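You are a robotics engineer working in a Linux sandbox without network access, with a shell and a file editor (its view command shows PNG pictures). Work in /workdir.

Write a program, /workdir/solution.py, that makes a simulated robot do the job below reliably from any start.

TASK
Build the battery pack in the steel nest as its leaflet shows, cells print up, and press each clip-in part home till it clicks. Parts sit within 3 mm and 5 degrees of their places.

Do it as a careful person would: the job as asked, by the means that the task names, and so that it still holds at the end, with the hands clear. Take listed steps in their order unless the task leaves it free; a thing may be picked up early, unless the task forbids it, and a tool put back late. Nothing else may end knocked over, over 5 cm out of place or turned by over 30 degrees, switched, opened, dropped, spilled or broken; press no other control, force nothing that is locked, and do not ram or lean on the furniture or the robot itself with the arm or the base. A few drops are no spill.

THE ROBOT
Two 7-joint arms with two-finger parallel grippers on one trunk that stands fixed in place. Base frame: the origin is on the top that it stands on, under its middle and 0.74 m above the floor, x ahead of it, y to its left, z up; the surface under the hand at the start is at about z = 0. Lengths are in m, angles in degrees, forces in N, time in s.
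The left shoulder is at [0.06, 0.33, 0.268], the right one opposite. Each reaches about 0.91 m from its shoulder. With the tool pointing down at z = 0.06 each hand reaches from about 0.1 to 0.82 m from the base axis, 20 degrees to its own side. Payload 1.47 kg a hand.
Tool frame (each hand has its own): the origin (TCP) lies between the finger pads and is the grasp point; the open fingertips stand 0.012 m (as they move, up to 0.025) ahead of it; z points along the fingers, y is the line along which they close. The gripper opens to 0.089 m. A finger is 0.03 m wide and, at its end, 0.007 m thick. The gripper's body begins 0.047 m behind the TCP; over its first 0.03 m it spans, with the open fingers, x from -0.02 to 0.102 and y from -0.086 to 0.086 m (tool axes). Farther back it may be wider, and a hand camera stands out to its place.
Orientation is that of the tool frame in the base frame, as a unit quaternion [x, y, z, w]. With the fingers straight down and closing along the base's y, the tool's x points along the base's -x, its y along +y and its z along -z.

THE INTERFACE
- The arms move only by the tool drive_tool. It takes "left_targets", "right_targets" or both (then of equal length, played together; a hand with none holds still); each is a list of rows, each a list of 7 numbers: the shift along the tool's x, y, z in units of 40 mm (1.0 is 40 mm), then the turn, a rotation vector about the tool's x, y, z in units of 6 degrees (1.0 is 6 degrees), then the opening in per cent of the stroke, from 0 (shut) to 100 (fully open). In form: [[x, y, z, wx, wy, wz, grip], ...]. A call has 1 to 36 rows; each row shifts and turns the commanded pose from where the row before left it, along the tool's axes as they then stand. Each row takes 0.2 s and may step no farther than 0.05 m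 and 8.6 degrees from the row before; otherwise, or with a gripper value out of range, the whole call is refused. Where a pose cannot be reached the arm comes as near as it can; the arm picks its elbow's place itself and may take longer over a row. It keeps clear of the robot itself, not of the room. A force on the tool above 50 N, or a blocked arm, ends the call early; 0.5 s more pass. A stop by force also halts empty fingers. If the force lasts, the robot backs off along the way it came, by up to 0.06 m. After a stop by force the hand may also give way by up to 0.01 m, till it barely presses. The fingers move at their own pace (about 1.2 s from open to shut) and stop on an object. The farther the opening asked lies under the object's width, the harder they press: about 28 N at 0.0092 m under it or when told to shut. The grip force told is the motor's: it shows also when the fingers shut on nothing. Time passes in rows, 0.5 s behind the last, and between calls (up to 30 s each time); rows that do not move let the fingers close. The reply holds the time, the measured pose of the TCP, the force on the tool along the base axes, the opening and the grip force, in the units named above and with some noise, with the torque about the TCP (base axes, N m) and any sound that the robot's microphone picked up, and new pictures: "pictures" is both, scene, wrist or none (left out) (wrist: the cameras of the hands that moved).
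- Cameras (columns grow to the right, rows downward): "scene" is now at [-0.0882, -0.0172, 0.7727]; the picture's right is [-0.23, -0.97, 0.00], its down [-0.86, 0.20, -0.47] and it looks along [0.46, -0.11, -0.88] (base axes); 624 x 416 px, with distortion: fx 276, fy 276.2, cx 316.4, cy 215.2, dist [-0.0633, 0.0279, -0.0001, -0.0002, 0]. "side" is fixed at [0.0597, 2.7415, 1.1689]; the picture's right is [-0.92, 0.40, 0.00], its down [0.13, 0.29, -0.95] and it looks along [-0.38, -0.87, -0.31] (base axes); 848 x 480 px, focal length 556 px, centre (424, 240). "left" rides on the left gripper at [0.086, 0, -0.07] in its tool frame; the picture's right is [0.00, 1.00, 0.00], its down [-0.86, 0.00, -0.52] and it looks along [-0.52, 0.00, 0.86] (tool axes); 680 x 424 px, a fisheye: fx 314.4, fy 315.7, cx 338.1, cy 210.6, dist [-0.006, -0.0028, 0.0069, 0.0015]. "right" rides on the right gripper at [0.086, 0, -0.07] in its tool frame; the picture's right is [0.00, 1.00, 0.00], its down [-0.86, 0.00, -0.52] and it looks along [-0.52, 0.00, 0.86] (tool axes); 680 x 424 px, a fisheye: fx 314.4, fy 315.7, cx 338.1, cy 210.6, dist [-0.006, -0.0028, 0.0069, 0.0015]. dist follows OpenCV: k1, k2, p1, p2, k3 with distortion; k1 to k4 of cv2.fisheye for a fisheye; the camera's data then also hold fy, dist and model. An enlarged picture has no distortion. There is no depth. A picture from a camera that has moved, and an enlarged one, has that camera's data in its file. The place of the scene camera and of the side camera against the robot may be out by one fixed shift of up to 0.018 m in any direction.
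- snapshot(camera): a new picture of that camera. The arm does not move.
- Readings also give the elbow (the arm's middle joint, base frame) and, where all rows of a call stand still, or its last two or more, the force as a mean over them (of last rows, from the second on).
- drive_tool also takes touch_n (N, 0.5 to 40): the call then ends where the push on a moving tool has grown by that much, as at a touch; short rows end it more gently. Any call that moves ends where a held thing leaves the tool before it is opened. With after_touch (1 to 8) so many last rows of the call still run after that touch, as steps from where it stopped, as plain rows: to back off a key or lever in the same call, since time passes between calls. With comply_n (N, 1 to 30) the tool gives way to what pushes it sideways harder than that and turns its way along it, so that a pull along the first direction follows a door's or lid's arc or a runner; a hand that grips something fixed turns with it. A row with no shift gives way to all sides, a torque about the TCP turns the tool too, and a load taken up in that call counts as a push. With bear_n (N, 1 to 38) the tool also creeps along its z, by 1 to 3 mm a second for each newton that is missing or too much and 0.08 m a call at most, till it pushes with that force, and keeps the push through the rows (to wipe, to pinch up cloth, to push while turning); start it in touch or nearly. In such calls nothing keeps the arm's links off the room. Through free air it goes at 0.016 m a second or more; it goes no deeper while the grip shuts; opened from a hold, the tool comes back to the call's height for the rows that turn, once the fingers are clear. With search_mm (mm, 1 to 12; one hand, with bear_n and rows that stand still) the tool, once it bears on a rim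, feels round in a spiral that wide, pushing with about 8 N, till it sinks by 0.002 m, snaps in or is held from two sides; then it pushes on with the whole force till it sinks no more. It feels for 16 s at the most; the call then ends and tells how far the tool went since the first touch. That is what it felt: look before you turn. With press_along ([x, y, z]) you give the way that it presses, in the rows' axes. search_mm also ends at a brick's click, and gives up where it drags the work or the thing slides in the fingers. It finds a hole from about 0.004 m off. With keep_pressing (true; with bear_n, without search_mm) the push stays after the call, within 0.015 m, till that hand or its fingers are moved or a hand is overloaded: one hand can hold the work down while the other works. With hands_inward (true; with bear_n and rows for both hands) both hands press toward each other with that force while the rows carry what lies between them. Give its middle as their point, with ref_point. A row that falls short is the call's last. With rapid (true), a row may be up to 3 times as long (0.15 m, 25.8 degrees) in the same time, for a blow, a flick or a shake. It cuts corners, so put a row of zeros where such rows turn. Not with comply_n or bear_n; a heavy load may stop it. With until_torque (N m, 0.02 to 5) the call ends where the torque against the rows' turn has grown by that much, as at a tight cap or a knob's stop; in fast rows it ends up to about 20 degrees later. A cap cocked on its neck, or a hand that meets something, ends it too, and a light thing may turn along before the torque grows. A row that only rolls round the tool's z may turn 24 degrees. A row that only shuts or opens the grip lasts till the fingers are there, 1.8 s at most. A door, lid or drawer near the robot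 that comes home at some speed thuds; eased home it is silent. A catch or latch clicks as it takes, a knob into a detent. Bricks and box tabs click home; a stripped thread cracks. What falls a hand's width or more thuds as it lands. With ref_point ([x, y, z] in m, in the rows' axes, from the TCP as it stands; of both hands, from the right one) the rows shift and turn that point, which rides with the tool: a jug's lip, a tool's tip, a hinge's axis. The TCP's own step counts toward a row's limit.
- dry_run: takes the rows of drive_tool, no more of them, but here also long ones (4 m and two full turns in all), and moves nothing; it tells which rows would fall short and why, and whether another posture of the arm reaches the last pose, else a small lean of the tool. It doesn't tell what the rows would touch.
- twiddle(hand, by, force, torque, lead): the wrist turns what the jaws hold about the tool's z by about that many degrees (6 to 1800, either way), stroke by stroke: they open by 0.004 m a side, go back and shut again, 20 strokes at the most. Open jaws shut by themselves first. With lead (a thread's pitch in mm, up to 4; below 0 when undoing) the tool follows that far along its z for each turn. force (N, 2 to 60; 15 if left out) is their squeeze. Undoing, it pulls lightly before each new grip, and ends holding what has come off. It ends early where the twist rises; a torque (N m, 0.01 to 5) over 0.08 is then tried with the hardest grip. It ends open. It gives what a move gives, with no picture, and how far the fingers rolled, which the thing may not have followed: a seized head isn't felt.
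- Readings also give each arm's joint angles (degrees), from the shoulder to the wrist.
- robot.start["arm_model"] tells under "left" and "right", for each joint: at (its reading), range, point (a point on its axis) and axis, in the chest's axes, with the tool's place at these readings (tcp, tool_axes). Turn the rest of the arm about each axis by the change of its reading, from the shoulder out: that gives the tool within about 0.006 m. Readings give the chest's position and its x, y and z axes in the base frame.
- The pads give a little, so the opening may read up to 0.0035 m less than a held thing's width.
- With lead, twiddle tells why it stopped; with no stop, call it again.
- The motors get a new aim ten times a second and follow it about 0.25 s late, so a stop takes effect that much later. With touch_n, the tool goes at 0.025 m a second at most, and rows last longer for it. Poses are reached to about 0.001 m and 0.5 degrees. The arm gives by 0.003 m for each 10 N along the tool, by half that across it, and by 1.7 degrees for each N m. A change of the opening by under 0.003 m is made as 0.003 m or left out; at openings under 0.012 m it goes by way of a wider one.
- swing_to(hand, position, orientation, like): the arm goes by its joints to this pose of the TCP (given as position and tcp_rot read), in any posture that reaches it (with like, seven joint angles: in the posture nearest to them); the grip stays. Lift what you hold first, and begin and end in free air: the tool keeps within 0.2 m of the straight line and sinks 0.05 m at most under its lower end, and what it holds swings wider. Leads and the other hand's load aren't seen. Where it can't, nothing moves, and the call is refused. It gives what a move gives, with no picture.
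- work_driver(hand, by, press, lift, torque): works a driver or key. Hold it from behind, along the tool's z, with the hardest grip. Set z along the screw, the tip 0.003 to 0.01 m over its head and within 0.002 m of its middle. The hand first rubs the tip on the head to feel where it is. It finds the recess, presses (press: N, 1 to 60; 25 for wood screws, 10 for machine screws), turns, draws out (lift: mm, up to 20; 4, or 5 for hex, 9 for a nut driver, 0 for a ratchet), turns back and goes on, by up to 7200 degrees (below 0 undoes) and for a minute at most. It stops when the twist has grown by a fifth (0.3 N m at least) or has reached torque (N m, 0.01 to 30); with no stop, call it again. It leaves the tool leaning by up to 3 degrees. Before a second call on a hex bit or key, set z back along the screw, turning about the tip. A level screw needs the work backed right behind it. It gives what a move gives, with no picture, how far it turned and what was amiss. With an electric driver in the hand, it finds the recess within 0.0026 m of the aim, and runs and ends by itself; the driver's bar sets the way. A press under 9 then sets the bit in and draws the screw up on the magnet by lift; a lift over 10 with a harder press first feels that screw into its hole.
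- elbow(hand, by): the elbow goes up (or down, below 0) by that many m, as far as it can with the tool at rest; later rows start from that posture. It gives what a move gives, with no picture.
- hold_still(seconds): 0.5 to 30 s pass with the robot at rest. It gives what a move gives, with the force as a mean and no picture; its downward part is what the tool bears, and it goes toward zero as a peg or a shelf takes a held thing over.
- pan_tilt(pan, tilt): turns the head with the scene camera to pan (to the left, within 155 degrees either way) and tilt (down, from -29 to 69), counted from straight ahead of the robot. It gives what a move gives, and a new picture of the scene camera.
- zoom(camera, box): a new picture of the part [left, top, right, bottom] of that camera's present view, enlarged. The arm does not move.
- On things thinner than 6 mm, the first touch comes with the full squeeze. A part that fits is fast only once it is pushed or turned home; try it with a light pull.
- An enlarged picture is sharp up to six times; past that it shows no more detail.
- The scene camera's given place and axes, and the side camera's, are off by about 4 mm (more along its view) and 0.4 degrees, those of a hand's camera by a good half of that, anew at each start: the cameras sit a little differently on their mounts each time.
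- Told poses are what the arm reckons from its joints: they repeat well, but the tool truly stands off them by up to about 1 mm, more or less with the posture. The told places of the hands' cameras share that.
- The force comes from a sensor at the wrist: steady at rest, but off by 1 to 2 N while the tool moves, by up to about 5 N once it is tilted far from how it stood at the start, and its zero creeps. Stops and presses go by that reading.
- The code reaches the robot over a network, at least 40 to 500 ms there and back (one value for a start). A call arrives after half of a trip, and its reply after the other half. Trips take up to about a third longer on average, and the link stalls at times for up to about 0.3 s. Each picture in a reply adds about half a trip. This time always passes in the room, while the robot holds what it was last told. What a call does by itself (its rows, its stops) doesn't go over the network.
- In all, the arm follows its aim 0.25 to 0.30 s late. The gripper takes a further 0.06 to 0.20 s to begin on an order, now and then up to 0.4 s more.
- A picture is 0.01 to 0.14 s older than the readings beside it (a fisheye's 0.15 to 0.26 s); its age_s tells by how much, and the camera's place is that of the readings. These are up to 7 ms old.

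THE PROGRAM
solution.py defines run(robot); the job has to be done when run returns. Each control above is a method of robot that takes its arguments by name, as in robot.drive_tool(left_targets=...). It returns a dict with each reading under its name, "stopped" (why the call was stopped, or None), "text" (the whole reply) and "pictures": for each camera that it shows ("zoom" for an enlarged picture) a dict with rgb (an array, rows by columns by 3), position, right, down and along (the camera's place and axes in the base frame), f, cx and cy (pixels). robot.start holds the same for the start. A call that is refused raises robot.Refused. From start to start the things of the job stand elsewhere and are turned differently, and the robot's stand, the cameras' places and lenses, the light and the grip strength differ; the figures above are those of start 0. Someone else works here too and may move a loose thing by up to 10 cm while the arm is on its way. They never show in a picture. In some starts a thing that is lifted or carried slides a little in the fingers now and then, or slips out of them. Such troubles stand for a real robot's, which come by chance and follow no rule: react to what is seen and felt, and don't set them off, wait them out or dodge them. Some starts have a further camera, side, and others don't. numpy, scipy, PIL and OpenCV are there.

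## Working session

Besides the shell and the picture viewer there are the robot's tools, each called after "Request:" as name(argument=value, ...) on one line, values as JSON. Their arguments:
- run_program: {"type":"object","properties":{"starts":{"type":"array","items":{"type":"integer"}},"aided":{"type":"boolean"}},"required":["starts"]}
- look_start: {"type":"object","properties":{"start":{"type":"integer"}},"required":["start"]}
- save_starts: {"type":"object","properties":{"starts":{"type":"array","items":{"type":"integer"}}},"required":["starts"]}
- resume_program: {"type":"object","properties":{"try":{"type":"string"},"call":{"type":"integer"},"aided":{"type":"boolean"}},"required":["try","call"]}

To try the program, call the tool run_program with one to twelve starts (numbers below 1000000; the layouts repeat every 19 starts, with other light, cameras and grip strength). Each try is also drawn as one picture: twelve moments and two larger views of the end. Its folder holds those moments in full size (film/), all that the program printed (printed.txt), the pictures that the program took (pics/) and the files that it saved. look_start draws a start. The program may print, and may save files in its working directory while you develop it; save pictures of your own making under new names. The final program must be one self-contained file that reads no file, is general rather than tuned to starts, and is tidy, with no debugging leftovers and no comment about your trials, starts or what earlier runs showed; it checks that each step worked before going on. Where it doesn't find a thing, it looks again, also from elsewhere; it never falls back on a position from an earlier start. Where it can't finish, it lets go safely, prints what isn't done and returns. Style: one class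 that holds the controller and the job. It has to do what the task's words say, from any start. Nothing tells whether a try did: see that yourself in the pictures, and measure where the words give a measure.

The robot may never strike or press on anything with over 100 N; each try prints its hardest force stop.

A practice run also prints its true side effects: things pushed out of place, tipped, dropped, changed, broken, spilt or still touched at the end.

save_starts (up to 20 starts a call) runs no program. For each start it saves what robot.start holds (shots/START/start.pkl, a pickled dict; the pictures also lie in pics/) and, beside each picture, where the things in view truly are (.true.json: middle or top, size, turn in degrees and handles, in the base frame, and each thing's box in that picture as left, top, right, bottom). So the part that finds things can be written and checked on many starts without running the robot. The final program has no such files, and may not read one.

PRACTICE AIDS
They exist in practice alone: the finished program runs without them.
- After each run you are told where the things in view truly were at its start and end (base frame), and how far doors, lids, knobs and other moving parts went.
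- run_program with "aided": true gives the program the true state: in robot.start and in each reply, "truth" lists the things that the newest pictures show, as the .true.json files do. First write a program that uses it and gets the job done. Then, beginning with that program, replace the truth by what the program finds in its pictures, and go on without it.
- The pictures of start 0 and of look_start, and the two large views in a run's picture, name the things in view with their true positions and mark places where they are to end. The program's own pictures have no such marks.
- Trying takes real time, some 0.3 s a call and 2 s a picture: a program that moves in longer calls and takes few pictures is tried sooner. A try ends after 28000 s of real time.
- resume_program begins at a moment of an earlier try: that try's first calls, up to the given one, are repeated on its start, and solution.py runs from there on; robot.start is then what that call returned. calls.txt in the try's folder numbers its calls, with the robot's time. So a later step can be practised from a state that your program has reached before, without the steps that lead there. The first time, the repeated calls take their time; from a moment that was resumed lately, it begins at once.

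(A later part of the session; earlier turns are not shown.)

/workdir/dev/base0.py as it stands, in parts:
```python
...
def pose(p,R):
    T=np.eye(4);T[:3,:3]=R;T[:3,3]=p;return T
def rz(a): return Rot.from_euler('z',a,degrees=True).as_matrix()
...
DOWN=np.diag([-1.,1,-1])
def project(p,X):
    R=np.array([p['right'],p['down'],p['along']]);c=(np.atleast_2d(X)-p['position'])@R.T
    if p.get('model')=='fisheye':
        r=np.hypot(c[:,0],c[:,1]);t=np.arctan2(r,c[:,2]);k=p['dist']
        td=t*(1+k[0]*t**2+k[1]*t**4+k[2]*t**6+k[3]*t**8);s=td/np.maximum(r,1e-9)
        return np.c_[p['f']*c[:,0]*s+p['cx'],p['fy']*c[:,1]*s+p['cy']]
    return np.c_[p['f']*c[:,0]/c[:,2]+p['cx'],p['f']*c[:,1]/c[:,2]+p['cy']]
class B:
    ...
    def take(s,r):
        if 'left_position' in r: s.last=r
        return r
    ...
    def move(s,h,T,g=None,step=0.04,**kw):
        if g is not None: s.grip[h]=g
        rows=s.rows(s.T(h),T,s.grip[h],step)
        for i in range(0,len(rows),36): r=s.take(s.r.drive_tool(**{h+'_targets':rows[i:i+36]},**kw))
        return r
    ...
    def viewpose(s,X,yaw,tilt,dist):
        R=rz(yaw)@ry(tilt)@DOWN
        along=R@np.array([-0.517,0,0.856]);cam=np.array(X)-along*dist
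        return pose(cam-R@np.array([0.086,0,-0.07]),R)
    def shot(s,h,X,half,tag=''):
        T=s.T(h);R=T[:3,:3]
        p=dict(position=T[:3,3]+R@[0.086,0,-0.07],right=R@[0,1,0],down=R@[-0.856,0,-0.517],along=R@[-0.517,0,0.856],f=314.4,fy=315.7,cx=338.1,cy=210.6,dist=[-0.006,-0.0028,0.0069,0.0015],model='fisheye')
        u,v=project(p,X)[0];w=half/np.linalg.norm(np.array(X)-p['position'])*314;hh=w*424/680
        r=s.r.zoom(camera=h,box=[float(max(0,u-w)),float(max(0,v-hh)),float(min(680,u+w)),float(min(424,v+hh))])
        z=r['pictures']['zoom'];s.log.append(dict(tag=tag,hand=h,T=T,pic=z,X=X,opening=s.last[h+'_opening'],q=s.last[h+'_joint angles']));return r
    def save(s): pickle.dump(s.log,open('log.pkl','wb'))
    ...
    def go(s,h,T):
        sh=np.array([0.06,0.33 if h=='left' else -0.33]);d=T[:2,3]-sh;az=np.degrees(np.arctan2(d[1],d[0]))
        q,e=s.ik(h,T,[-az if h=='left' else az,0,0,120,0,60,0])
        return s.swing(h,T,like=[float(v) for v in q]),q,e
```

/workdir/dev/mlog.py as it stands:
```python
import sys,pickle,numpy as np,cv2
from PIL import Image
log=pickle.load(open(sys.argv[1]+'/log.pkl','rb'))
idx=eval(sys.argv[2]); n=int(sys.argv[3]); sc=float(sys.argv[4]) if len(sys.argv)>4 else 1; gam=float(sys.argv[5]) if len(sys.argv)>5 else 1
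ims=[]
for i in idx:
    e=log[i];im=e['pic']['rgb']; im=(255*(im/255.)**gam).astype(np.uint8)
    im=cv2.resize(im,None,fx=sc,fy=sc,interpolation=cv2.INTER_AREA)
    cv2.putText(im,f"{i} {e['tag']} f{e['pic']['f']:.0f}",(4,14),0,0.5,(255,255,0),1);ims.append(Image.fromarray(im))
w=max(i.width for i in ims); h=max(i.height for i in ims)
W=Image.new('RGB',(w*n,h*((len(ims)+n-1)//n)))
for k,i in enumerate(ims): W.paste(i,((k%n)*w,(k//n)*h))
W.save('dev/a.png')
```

View /workdir/dev/a.png

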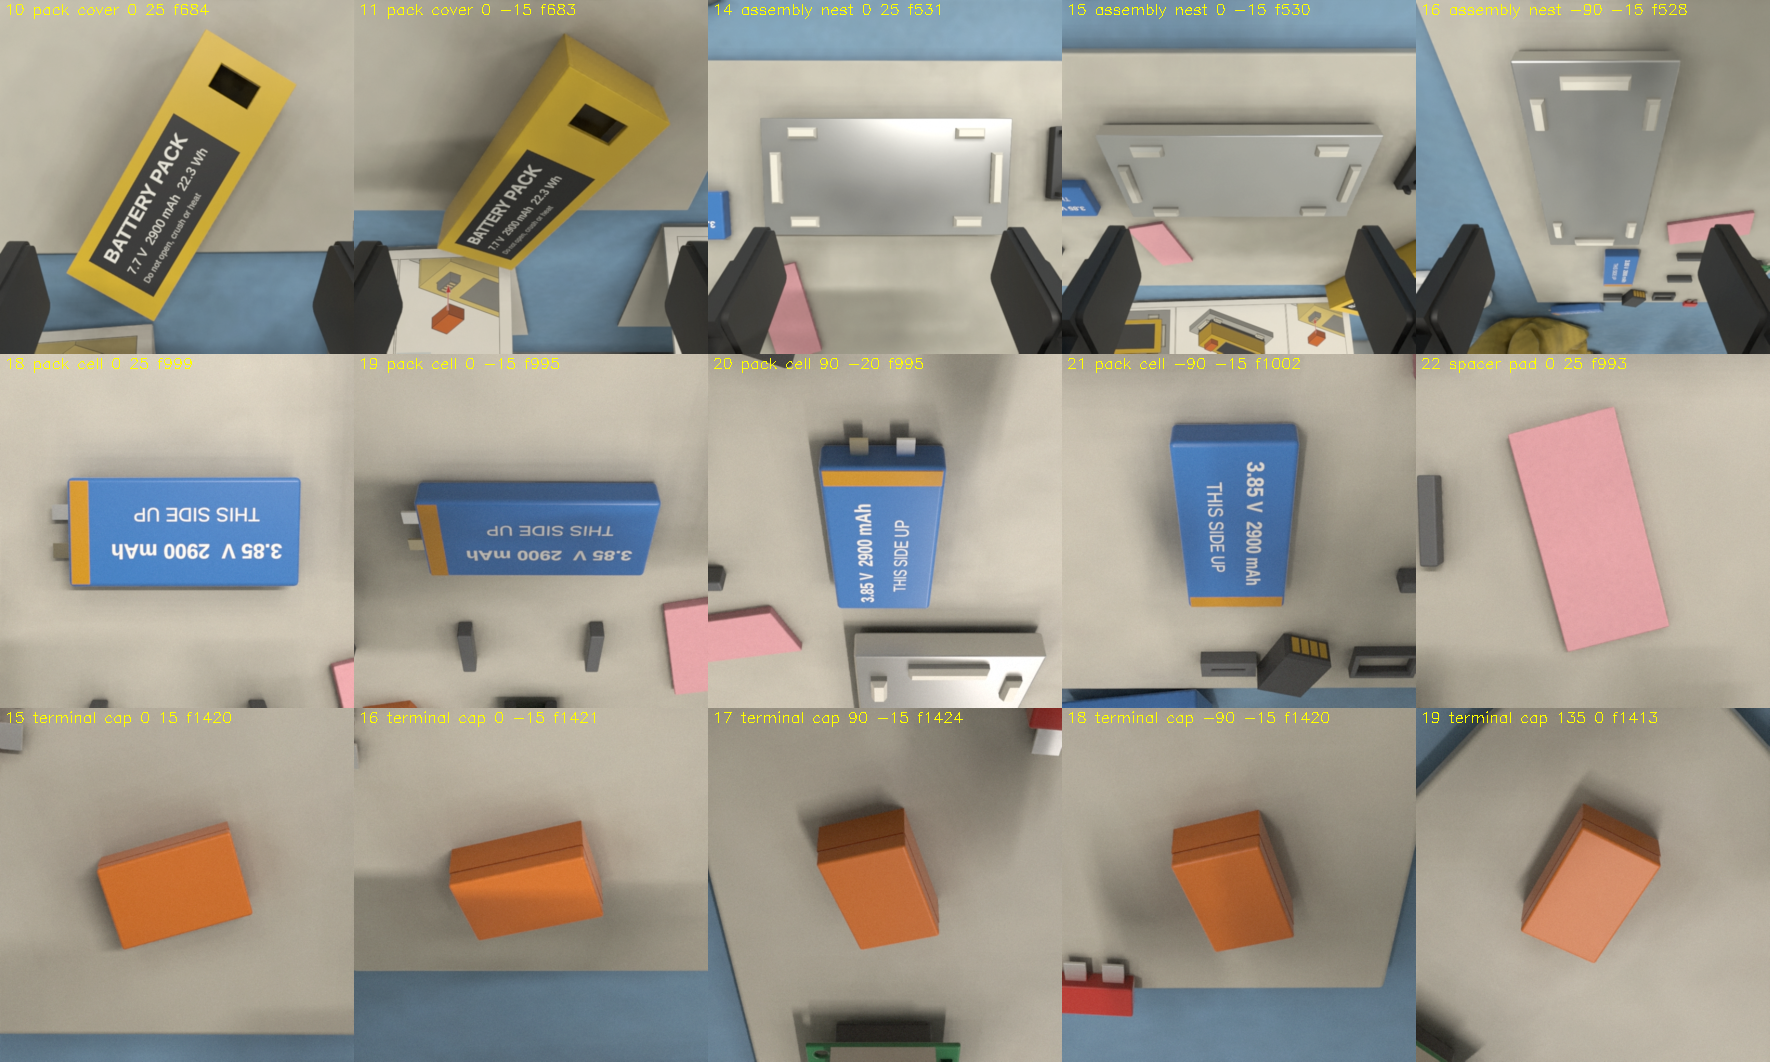

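```bash
cd /workdir; cat dev/base0.py > solution.py; cat >> solution.py <<'E'
def run(robot):
    b=B(robot)
    tr={}
    for t in robot.start['truth']: tr[t['name']]=t
    b.go('left',pose([0.3,0.35,0.3],DOWN))
    def views(name,h,half,dist,vs,X=None,z=0.16):
        X=np.array(tr[name]['centre']) if X is None else np.array(X)
        for yaw,tilt in vs:
            T=b.viewpose(X,yaw,tilt,dist)
            up=b.T(h);up[2,3]=max(0.15,up[2,3]);b.move(h,up)
            U=T.copy();U[2,3]=max(z,U[2,3])
            try: r,q,e=b.go(h,U)
            except robot.Refused as e: print('refused',name,yaw,e);continue
            r=b.move(h,T)
            print(name,yaw,tilt,np.round((b.T(h)[:3,3]-T[:3,3])*1000,1),r['stopped'])
            r=b.shot(h,X,half,f'{name} {yaw} {tilt}')
    views('tab bridge','right',0.03,0.15,[(10,25),(60,-15),(-90,-20),(110,-20),(160,-20),(-20,-10),(-140,-20)])
    # leaflet
    L=np.array(tr['pack leaflet']['centre'])
    T=b.viewpose(L+[-0.05,0,0],0,-40,0.24)
    U=T.copy();U[2,3]=0.2;U[0,3]-=0.05;b.go('right',U);b.move('right',T)
    for dy,dz in [(0.08,0),(0,0),(-0.08,0),(0,0.07),(-0.08,0.07),(-0.12,-0.08)]:
        b.shot('right',L+[-0.05+dz*0.36,dy,dz-0.01],0.06,'leaf')
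    b.move('right',U)
    P=np.array([0.3,-0.12,0.14])
    b.go('right',pose(P,DOWN))
    T=b.viewpose(P+[0,0,0.03],-90,-59,0.3);b.go('left',T)
    for yaw in (0,90):
        b.move('right',pose(P,rz(yaw)@DOWN))
        for g in ((100,50,25,0) if yaw==0 else (0,25,50,75,100)):
            b.grip['right']=g
            r=b.take(robot.drive_tool(right_targets=[[0,0,0,0,0,0,g]]))
            print(g,r['right_opening'],r['right_grasp_force'],r['clock'])
            b.shot('left',P+[0,0,0.03],0.09,f'g{g} {yaw}');b.log[-1]['TR']=b.T('right');b.log[-1]['op']=r['right_opening']
            if yaw==90:
                b.shot('right',P,0.07,f'own g{g}')
        b.shot('left',P+[0,0,0.1],0.2,f'whole {yaw}');b.log[-1]['TR']=b.T('right')
    b.save()
E
```

```text
(no output)
```

Request:
run_program(starts=[1], aided=true)

```text
start 1: the program ran to its end; ended at 92 s after 67 calls; force stops 0; side effects: none; picture: runs/005_start1/film.png
truly, at the start (base frame, m): pack chassis middle [0.217, 0.191, 0.023], turned -117.0 degrees; pack cell middle [0.143, -0.141, 0.005], turned -84.0 degrees; spacer pad middle [0.384, -0.214, 0.018], turned -84.0 degrees; pack cell middle [0.299, -0.241, 0.013], turned -90.0 degrees; protection board middle [0.447, -0.24, 0.021], turned -90.0 degrees; tab bridge middle [0.245, -0.277, 0.013], turned -71.0 degrees; terminal block middle [0.388, -0.368, 0.012], turned -90.0 degrees; fuse middle [0.346, -0.305, 0.011], turned 43.0 degrees; pack cover middle [0.451, 0.055, 0.023], turned 80.0 degrees; terminal cap middle [0.5, -0.35, 0.01], turned 121.0 degrees; pack leaflet middle [0.648, -0.05, 0.133], turned -88.0 degrees; pack kit board middle [0.335, -0.08, 0.008], turned -90.0 degrees; assembly nest middle [0.27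, -0.08, 0.018], turned -90.0 degrees; new anvil middle [0.365, 0.25, 0.019], turned -90.0 degrees; anvil holder middle [0.365, 0.25, 0.005], turned -90.0 degrees; work t-shirt middle [0.134, -0.544, 0.046], its own corners (two of the hem, then the upper outer ends) [[0.092, -0.641, 0.002], [0.11, -0.61, 0.002], [0.174, -0.641, 0.031], [0.16, -0.639, 0.004]], the middle of its top edge [0.156, -0.485, 0.079], 12% lying open
truly, at the end (base frame, m): pack chassis middle [0.217, 0.191, 0.023], turned -117.0 degrees; pack cell middle [0.143, -0.141, 0.005], turned -84.0 degrees; spacer pad middle [0.384, -0.214, 0.018], turned -84.0 degrees; pack cell middle [0.299, -0.241, 0.013], turned -90.0 degrees; protection board middle [0.447, -0.24, 0.021], turned -90.0 degrees; tab bridge middle [0.245, -0.277, 0.013], turned -71.0 degrees; terminal block middle [0.388, -0.368, 0.012], turned -90.0 degrees; fuse middle [0.346, -0.305, 0.011], turned 43.0 degrees; pack cover middle [0.451, 0.055, 0.023], turned 80.0 degrees; terminal cap middle [0.5, -0.35, 0.01], turned 121.0 degrees; assembly nest middle [0.27, -0.08, 0.018], turned -90.0 degrees; pack kit board middle [0.335, -0.08, 0.008], turned -90.0 degrees; new anvil middle [0.365, 0.25, 0.019], turned -90.0 degrees; anvil holder middle [0.365, 0.25, 0.005], turned -90.0 degrees; stop bar middle [0.293, 0.4, 0.096], turned -90.0 degrees; upper die shoe middle [0.287, 0.4, 0.073], turned -90.0 degrees
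tab bridge 10 25 [-0.3  0.2 -0.4] None
tab bridge 60 -15 [ 1.9  0.4 37.9] None
tab bridge -90 -20 [-0.5  0.6  0.5] None
tab bridge 110 -20 [ 0.2  0.2 -0.1] None
tab bridge 160 -20 [-1.3 -0.1  0.4] None
tab bridge -20 -10 [ 1.2  0.9 10. ] None
tab bridge -140 -20 [-0.  -0.2  0.6] None
100 0.0889 0.0 69.9
50 0.0441 0.0 72.1
25 0.022 0.1 74.3
0 0.0 21.6 76.2
0 0.0 22.1 81.3
25 0.022 0.0 83.6
50 0.0448 0.0 86.0
75 0.0668 0.2 88.2
100 0.0889 0.1 90.4
```

```bash
cd /workdir; python3 dev/mlog.py runs/005_start1 "range(0,13)" 5 0.56 0.9
```

```text
(no output)
```

View /workdir/dev/a.png

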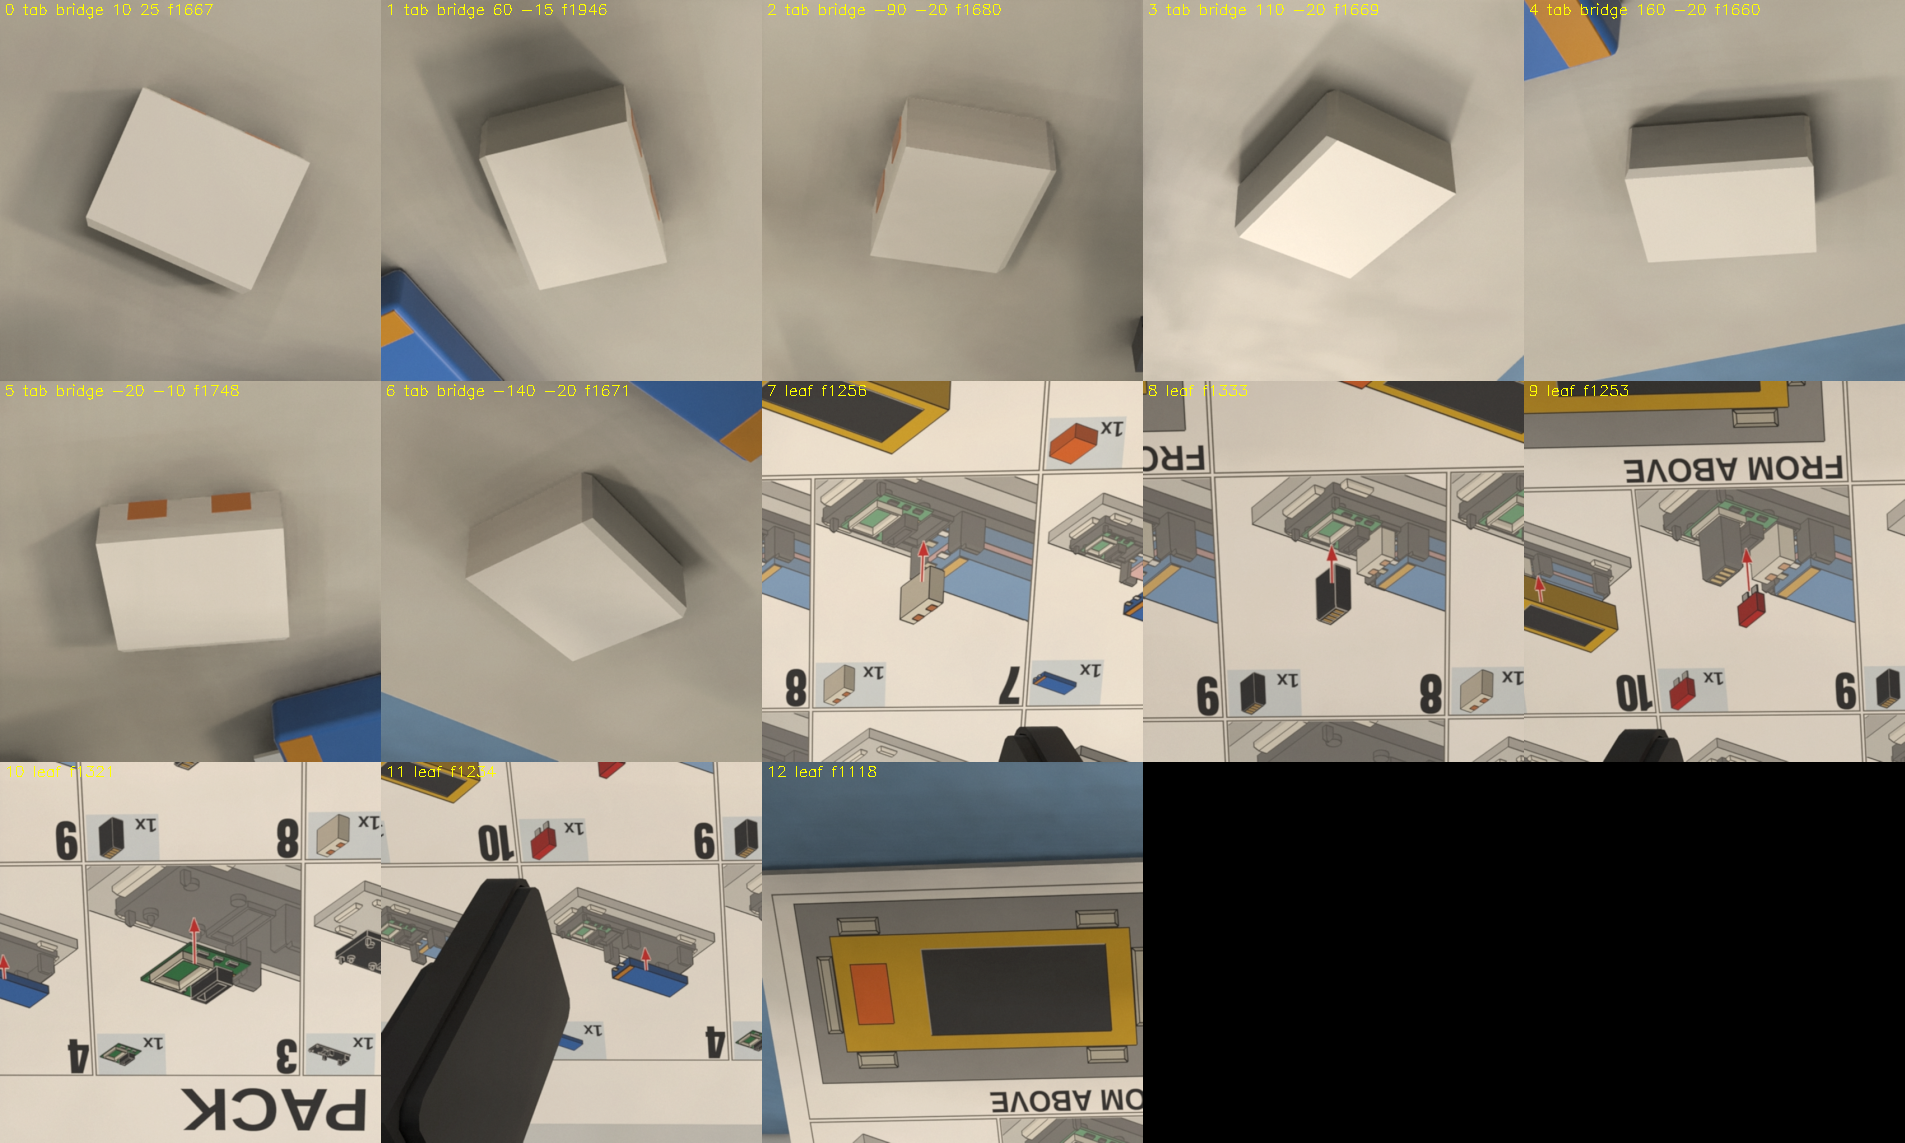

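```bash
cd /workdir; python3 dev/mlog.py runs/005_start1 "[13,16,17,18,19,22,26,27,28]" 5 0.56 0.6
```

```text
(no output)
```

View /workdir/dev/a.png

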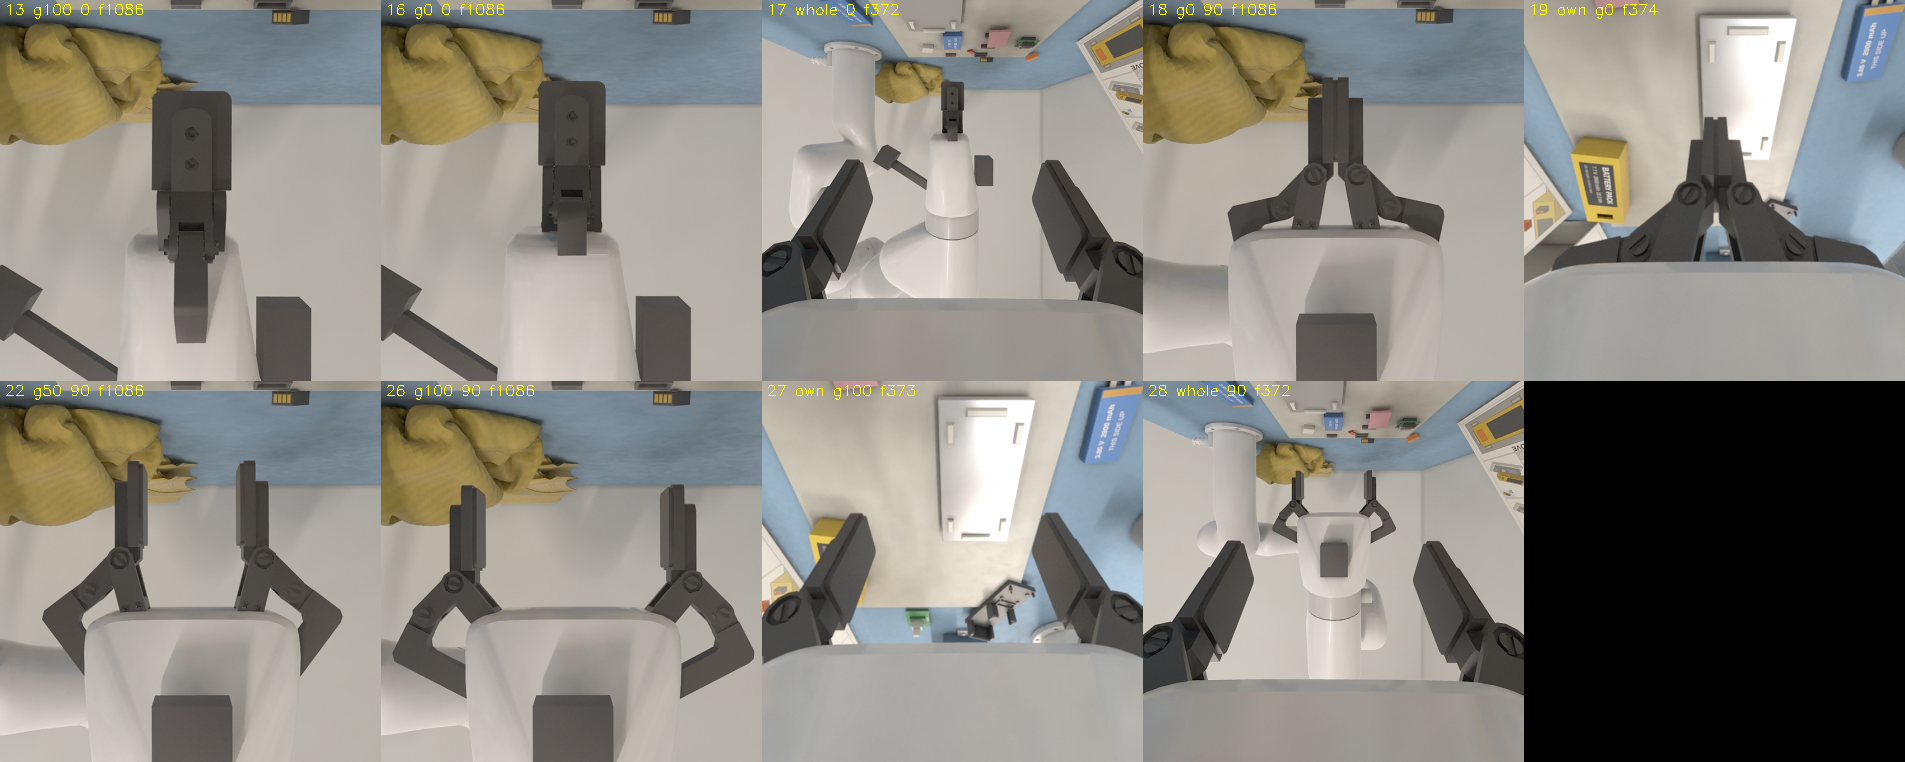

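```bash
cd /workdir; cat > dev/rect.py <<'E'
import sys,pickle,numpy as np,cv2
sys.path.insert(0,'/workdir/dev')
from base0 import *
def rect(p,T,o,u,v,ur,vr,ppm=6,grid=10,gam=0.7):
    """T frame; o origin (mm), u,v axes in T; ranges in mm"""
    us=np.arange(ur[0],ur[1],1/ppm);vs=np.arange(vr[1],vr[0],-1/ppm)
    U,V=np.meshgrid(us,vs);X=(np.array(o)+U[...,None]*np.array(u)+V[...,None]*np.array(v))/1000
    X=X.reshape(-1,3)@T[:3,:3].T+T[:3,3];uv=(project(p,X)-0.5).reshape(*U.shape,2).astype(np.float32)
    im=cv2.remap(p['rgb'],uv[...,0],uv[...,1],cv2.INTER_CUBIC);im=(255*(im/255.)**gam).astype(np.uint8);g=im.copy()
    for a in range(int(np.ceil(ur[0]/grid))*grid,int(ur[1])+1,grid):
        x=int(round((a-ur[0])*ppm));cv2.line(g,(x,0),(x,im.shape[0]),(255,255,0),1);cv2.putText(im,str(a),(x+2,10),0,0.35,(255,0,0),1)
    for a in range(int(np.ceil(vr[0]/grid))*grid,int(vr[1])+1,grid):
        y=int(round((vr[1]-a)*ppm));cv2.line(g,(0,y),(im.shape[1],y),(255,255,0),1);cv2.putText(im,str(a),(2,y-2),0,0.35,(255,0,0),1)
    return cv2.addWeighted(im,0.75,g,0.25,0)
def tile(ims,n,out='/workdir/dev/a.png'):
    w=max(i.shape[1] for i in ims)+4;h=max(i.shape[0] for i in ims)+4
    W=np.zeros((h*((len(ims)+n-1)//n),w*n,3),np.uint8)
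    for k,i in enumerate(ims): W[(k//n)*h:(k//n)*h+i.shape[0],(k%n)*w:(k%n)*w+i.shape[1]]=i
    cv2.imwrite(out,W[...,::-1])
def load(r): return pickle.load(open(f'/workdir/runs/{r}/log.pkl','rb'))
E
python3 - <<'E'
import sys; sys.path.insert(0,'dev')
from rect import *
L=load('005_start1')
ims=[rect(L[16]['pic'],L[16]['TR'],[0,0,0],[1,0,0],[0,0,1],(-70,100),(-120,35),3.4),rect(L[17]['pic'],L[17]['TR'],[0,0,0],[1,0,0],[0,0,1],(-140,140),(-260,35),1.8,20)]
for i in (18,20,22,26): ims.append(rect(L[i]['pic'],L[i]['TR'],[-15,0,0],[0,1,0],[0,0,1],(-20,95),(-75,32),5))
tile(ims,3)
E
```

```text
(no output)
```

View /workdir/dev/a.png

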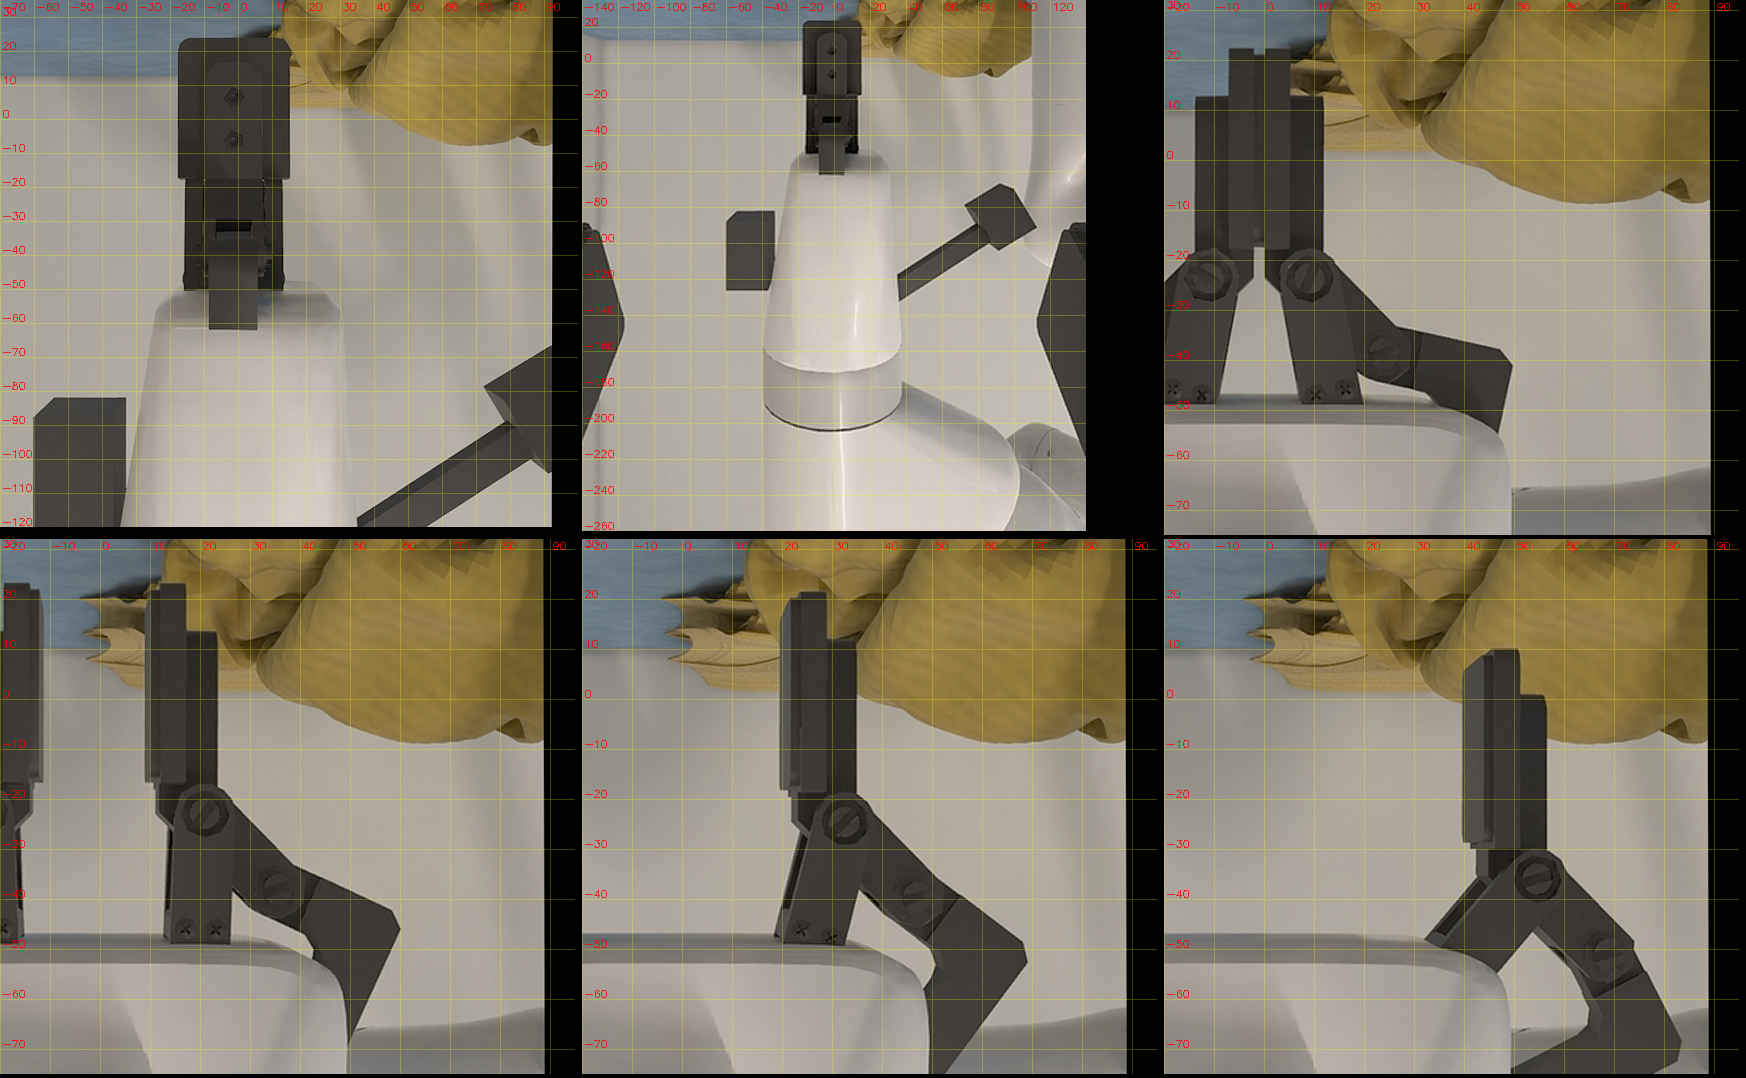

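```bash
cd /workdir; python3 - <<'E'
import sys; sys.path.insert(0,'dev')
from rect import *
L=load('004_start0')
T=pose([0.26,0.115,0.008],rz(-90))
ims=[rect(L[0]['pic'],T,[0,0,6],[1,0,0],[0,1,0],(-85,80),(-35,35),5.5,gam=0.5),
rect(L[5]['pic'],T,[0,0,6],[1,0,0],[0,1,0],(0,80),(-32,32),9,5,gam=0.5),
rect(L[1]['pic'],T,[0,-24,0],[1,0,0],[0,0,1],(-85,80),(-10,60),5.5,gam=0.5),
rect(L[7]['pic'],T,[15,0,0],[0,1,0],[0,0,1],(-35,35),(-10,45),9,5,gam=0.5)]
tile(ims,2)
E
```

```text
(no output)
```

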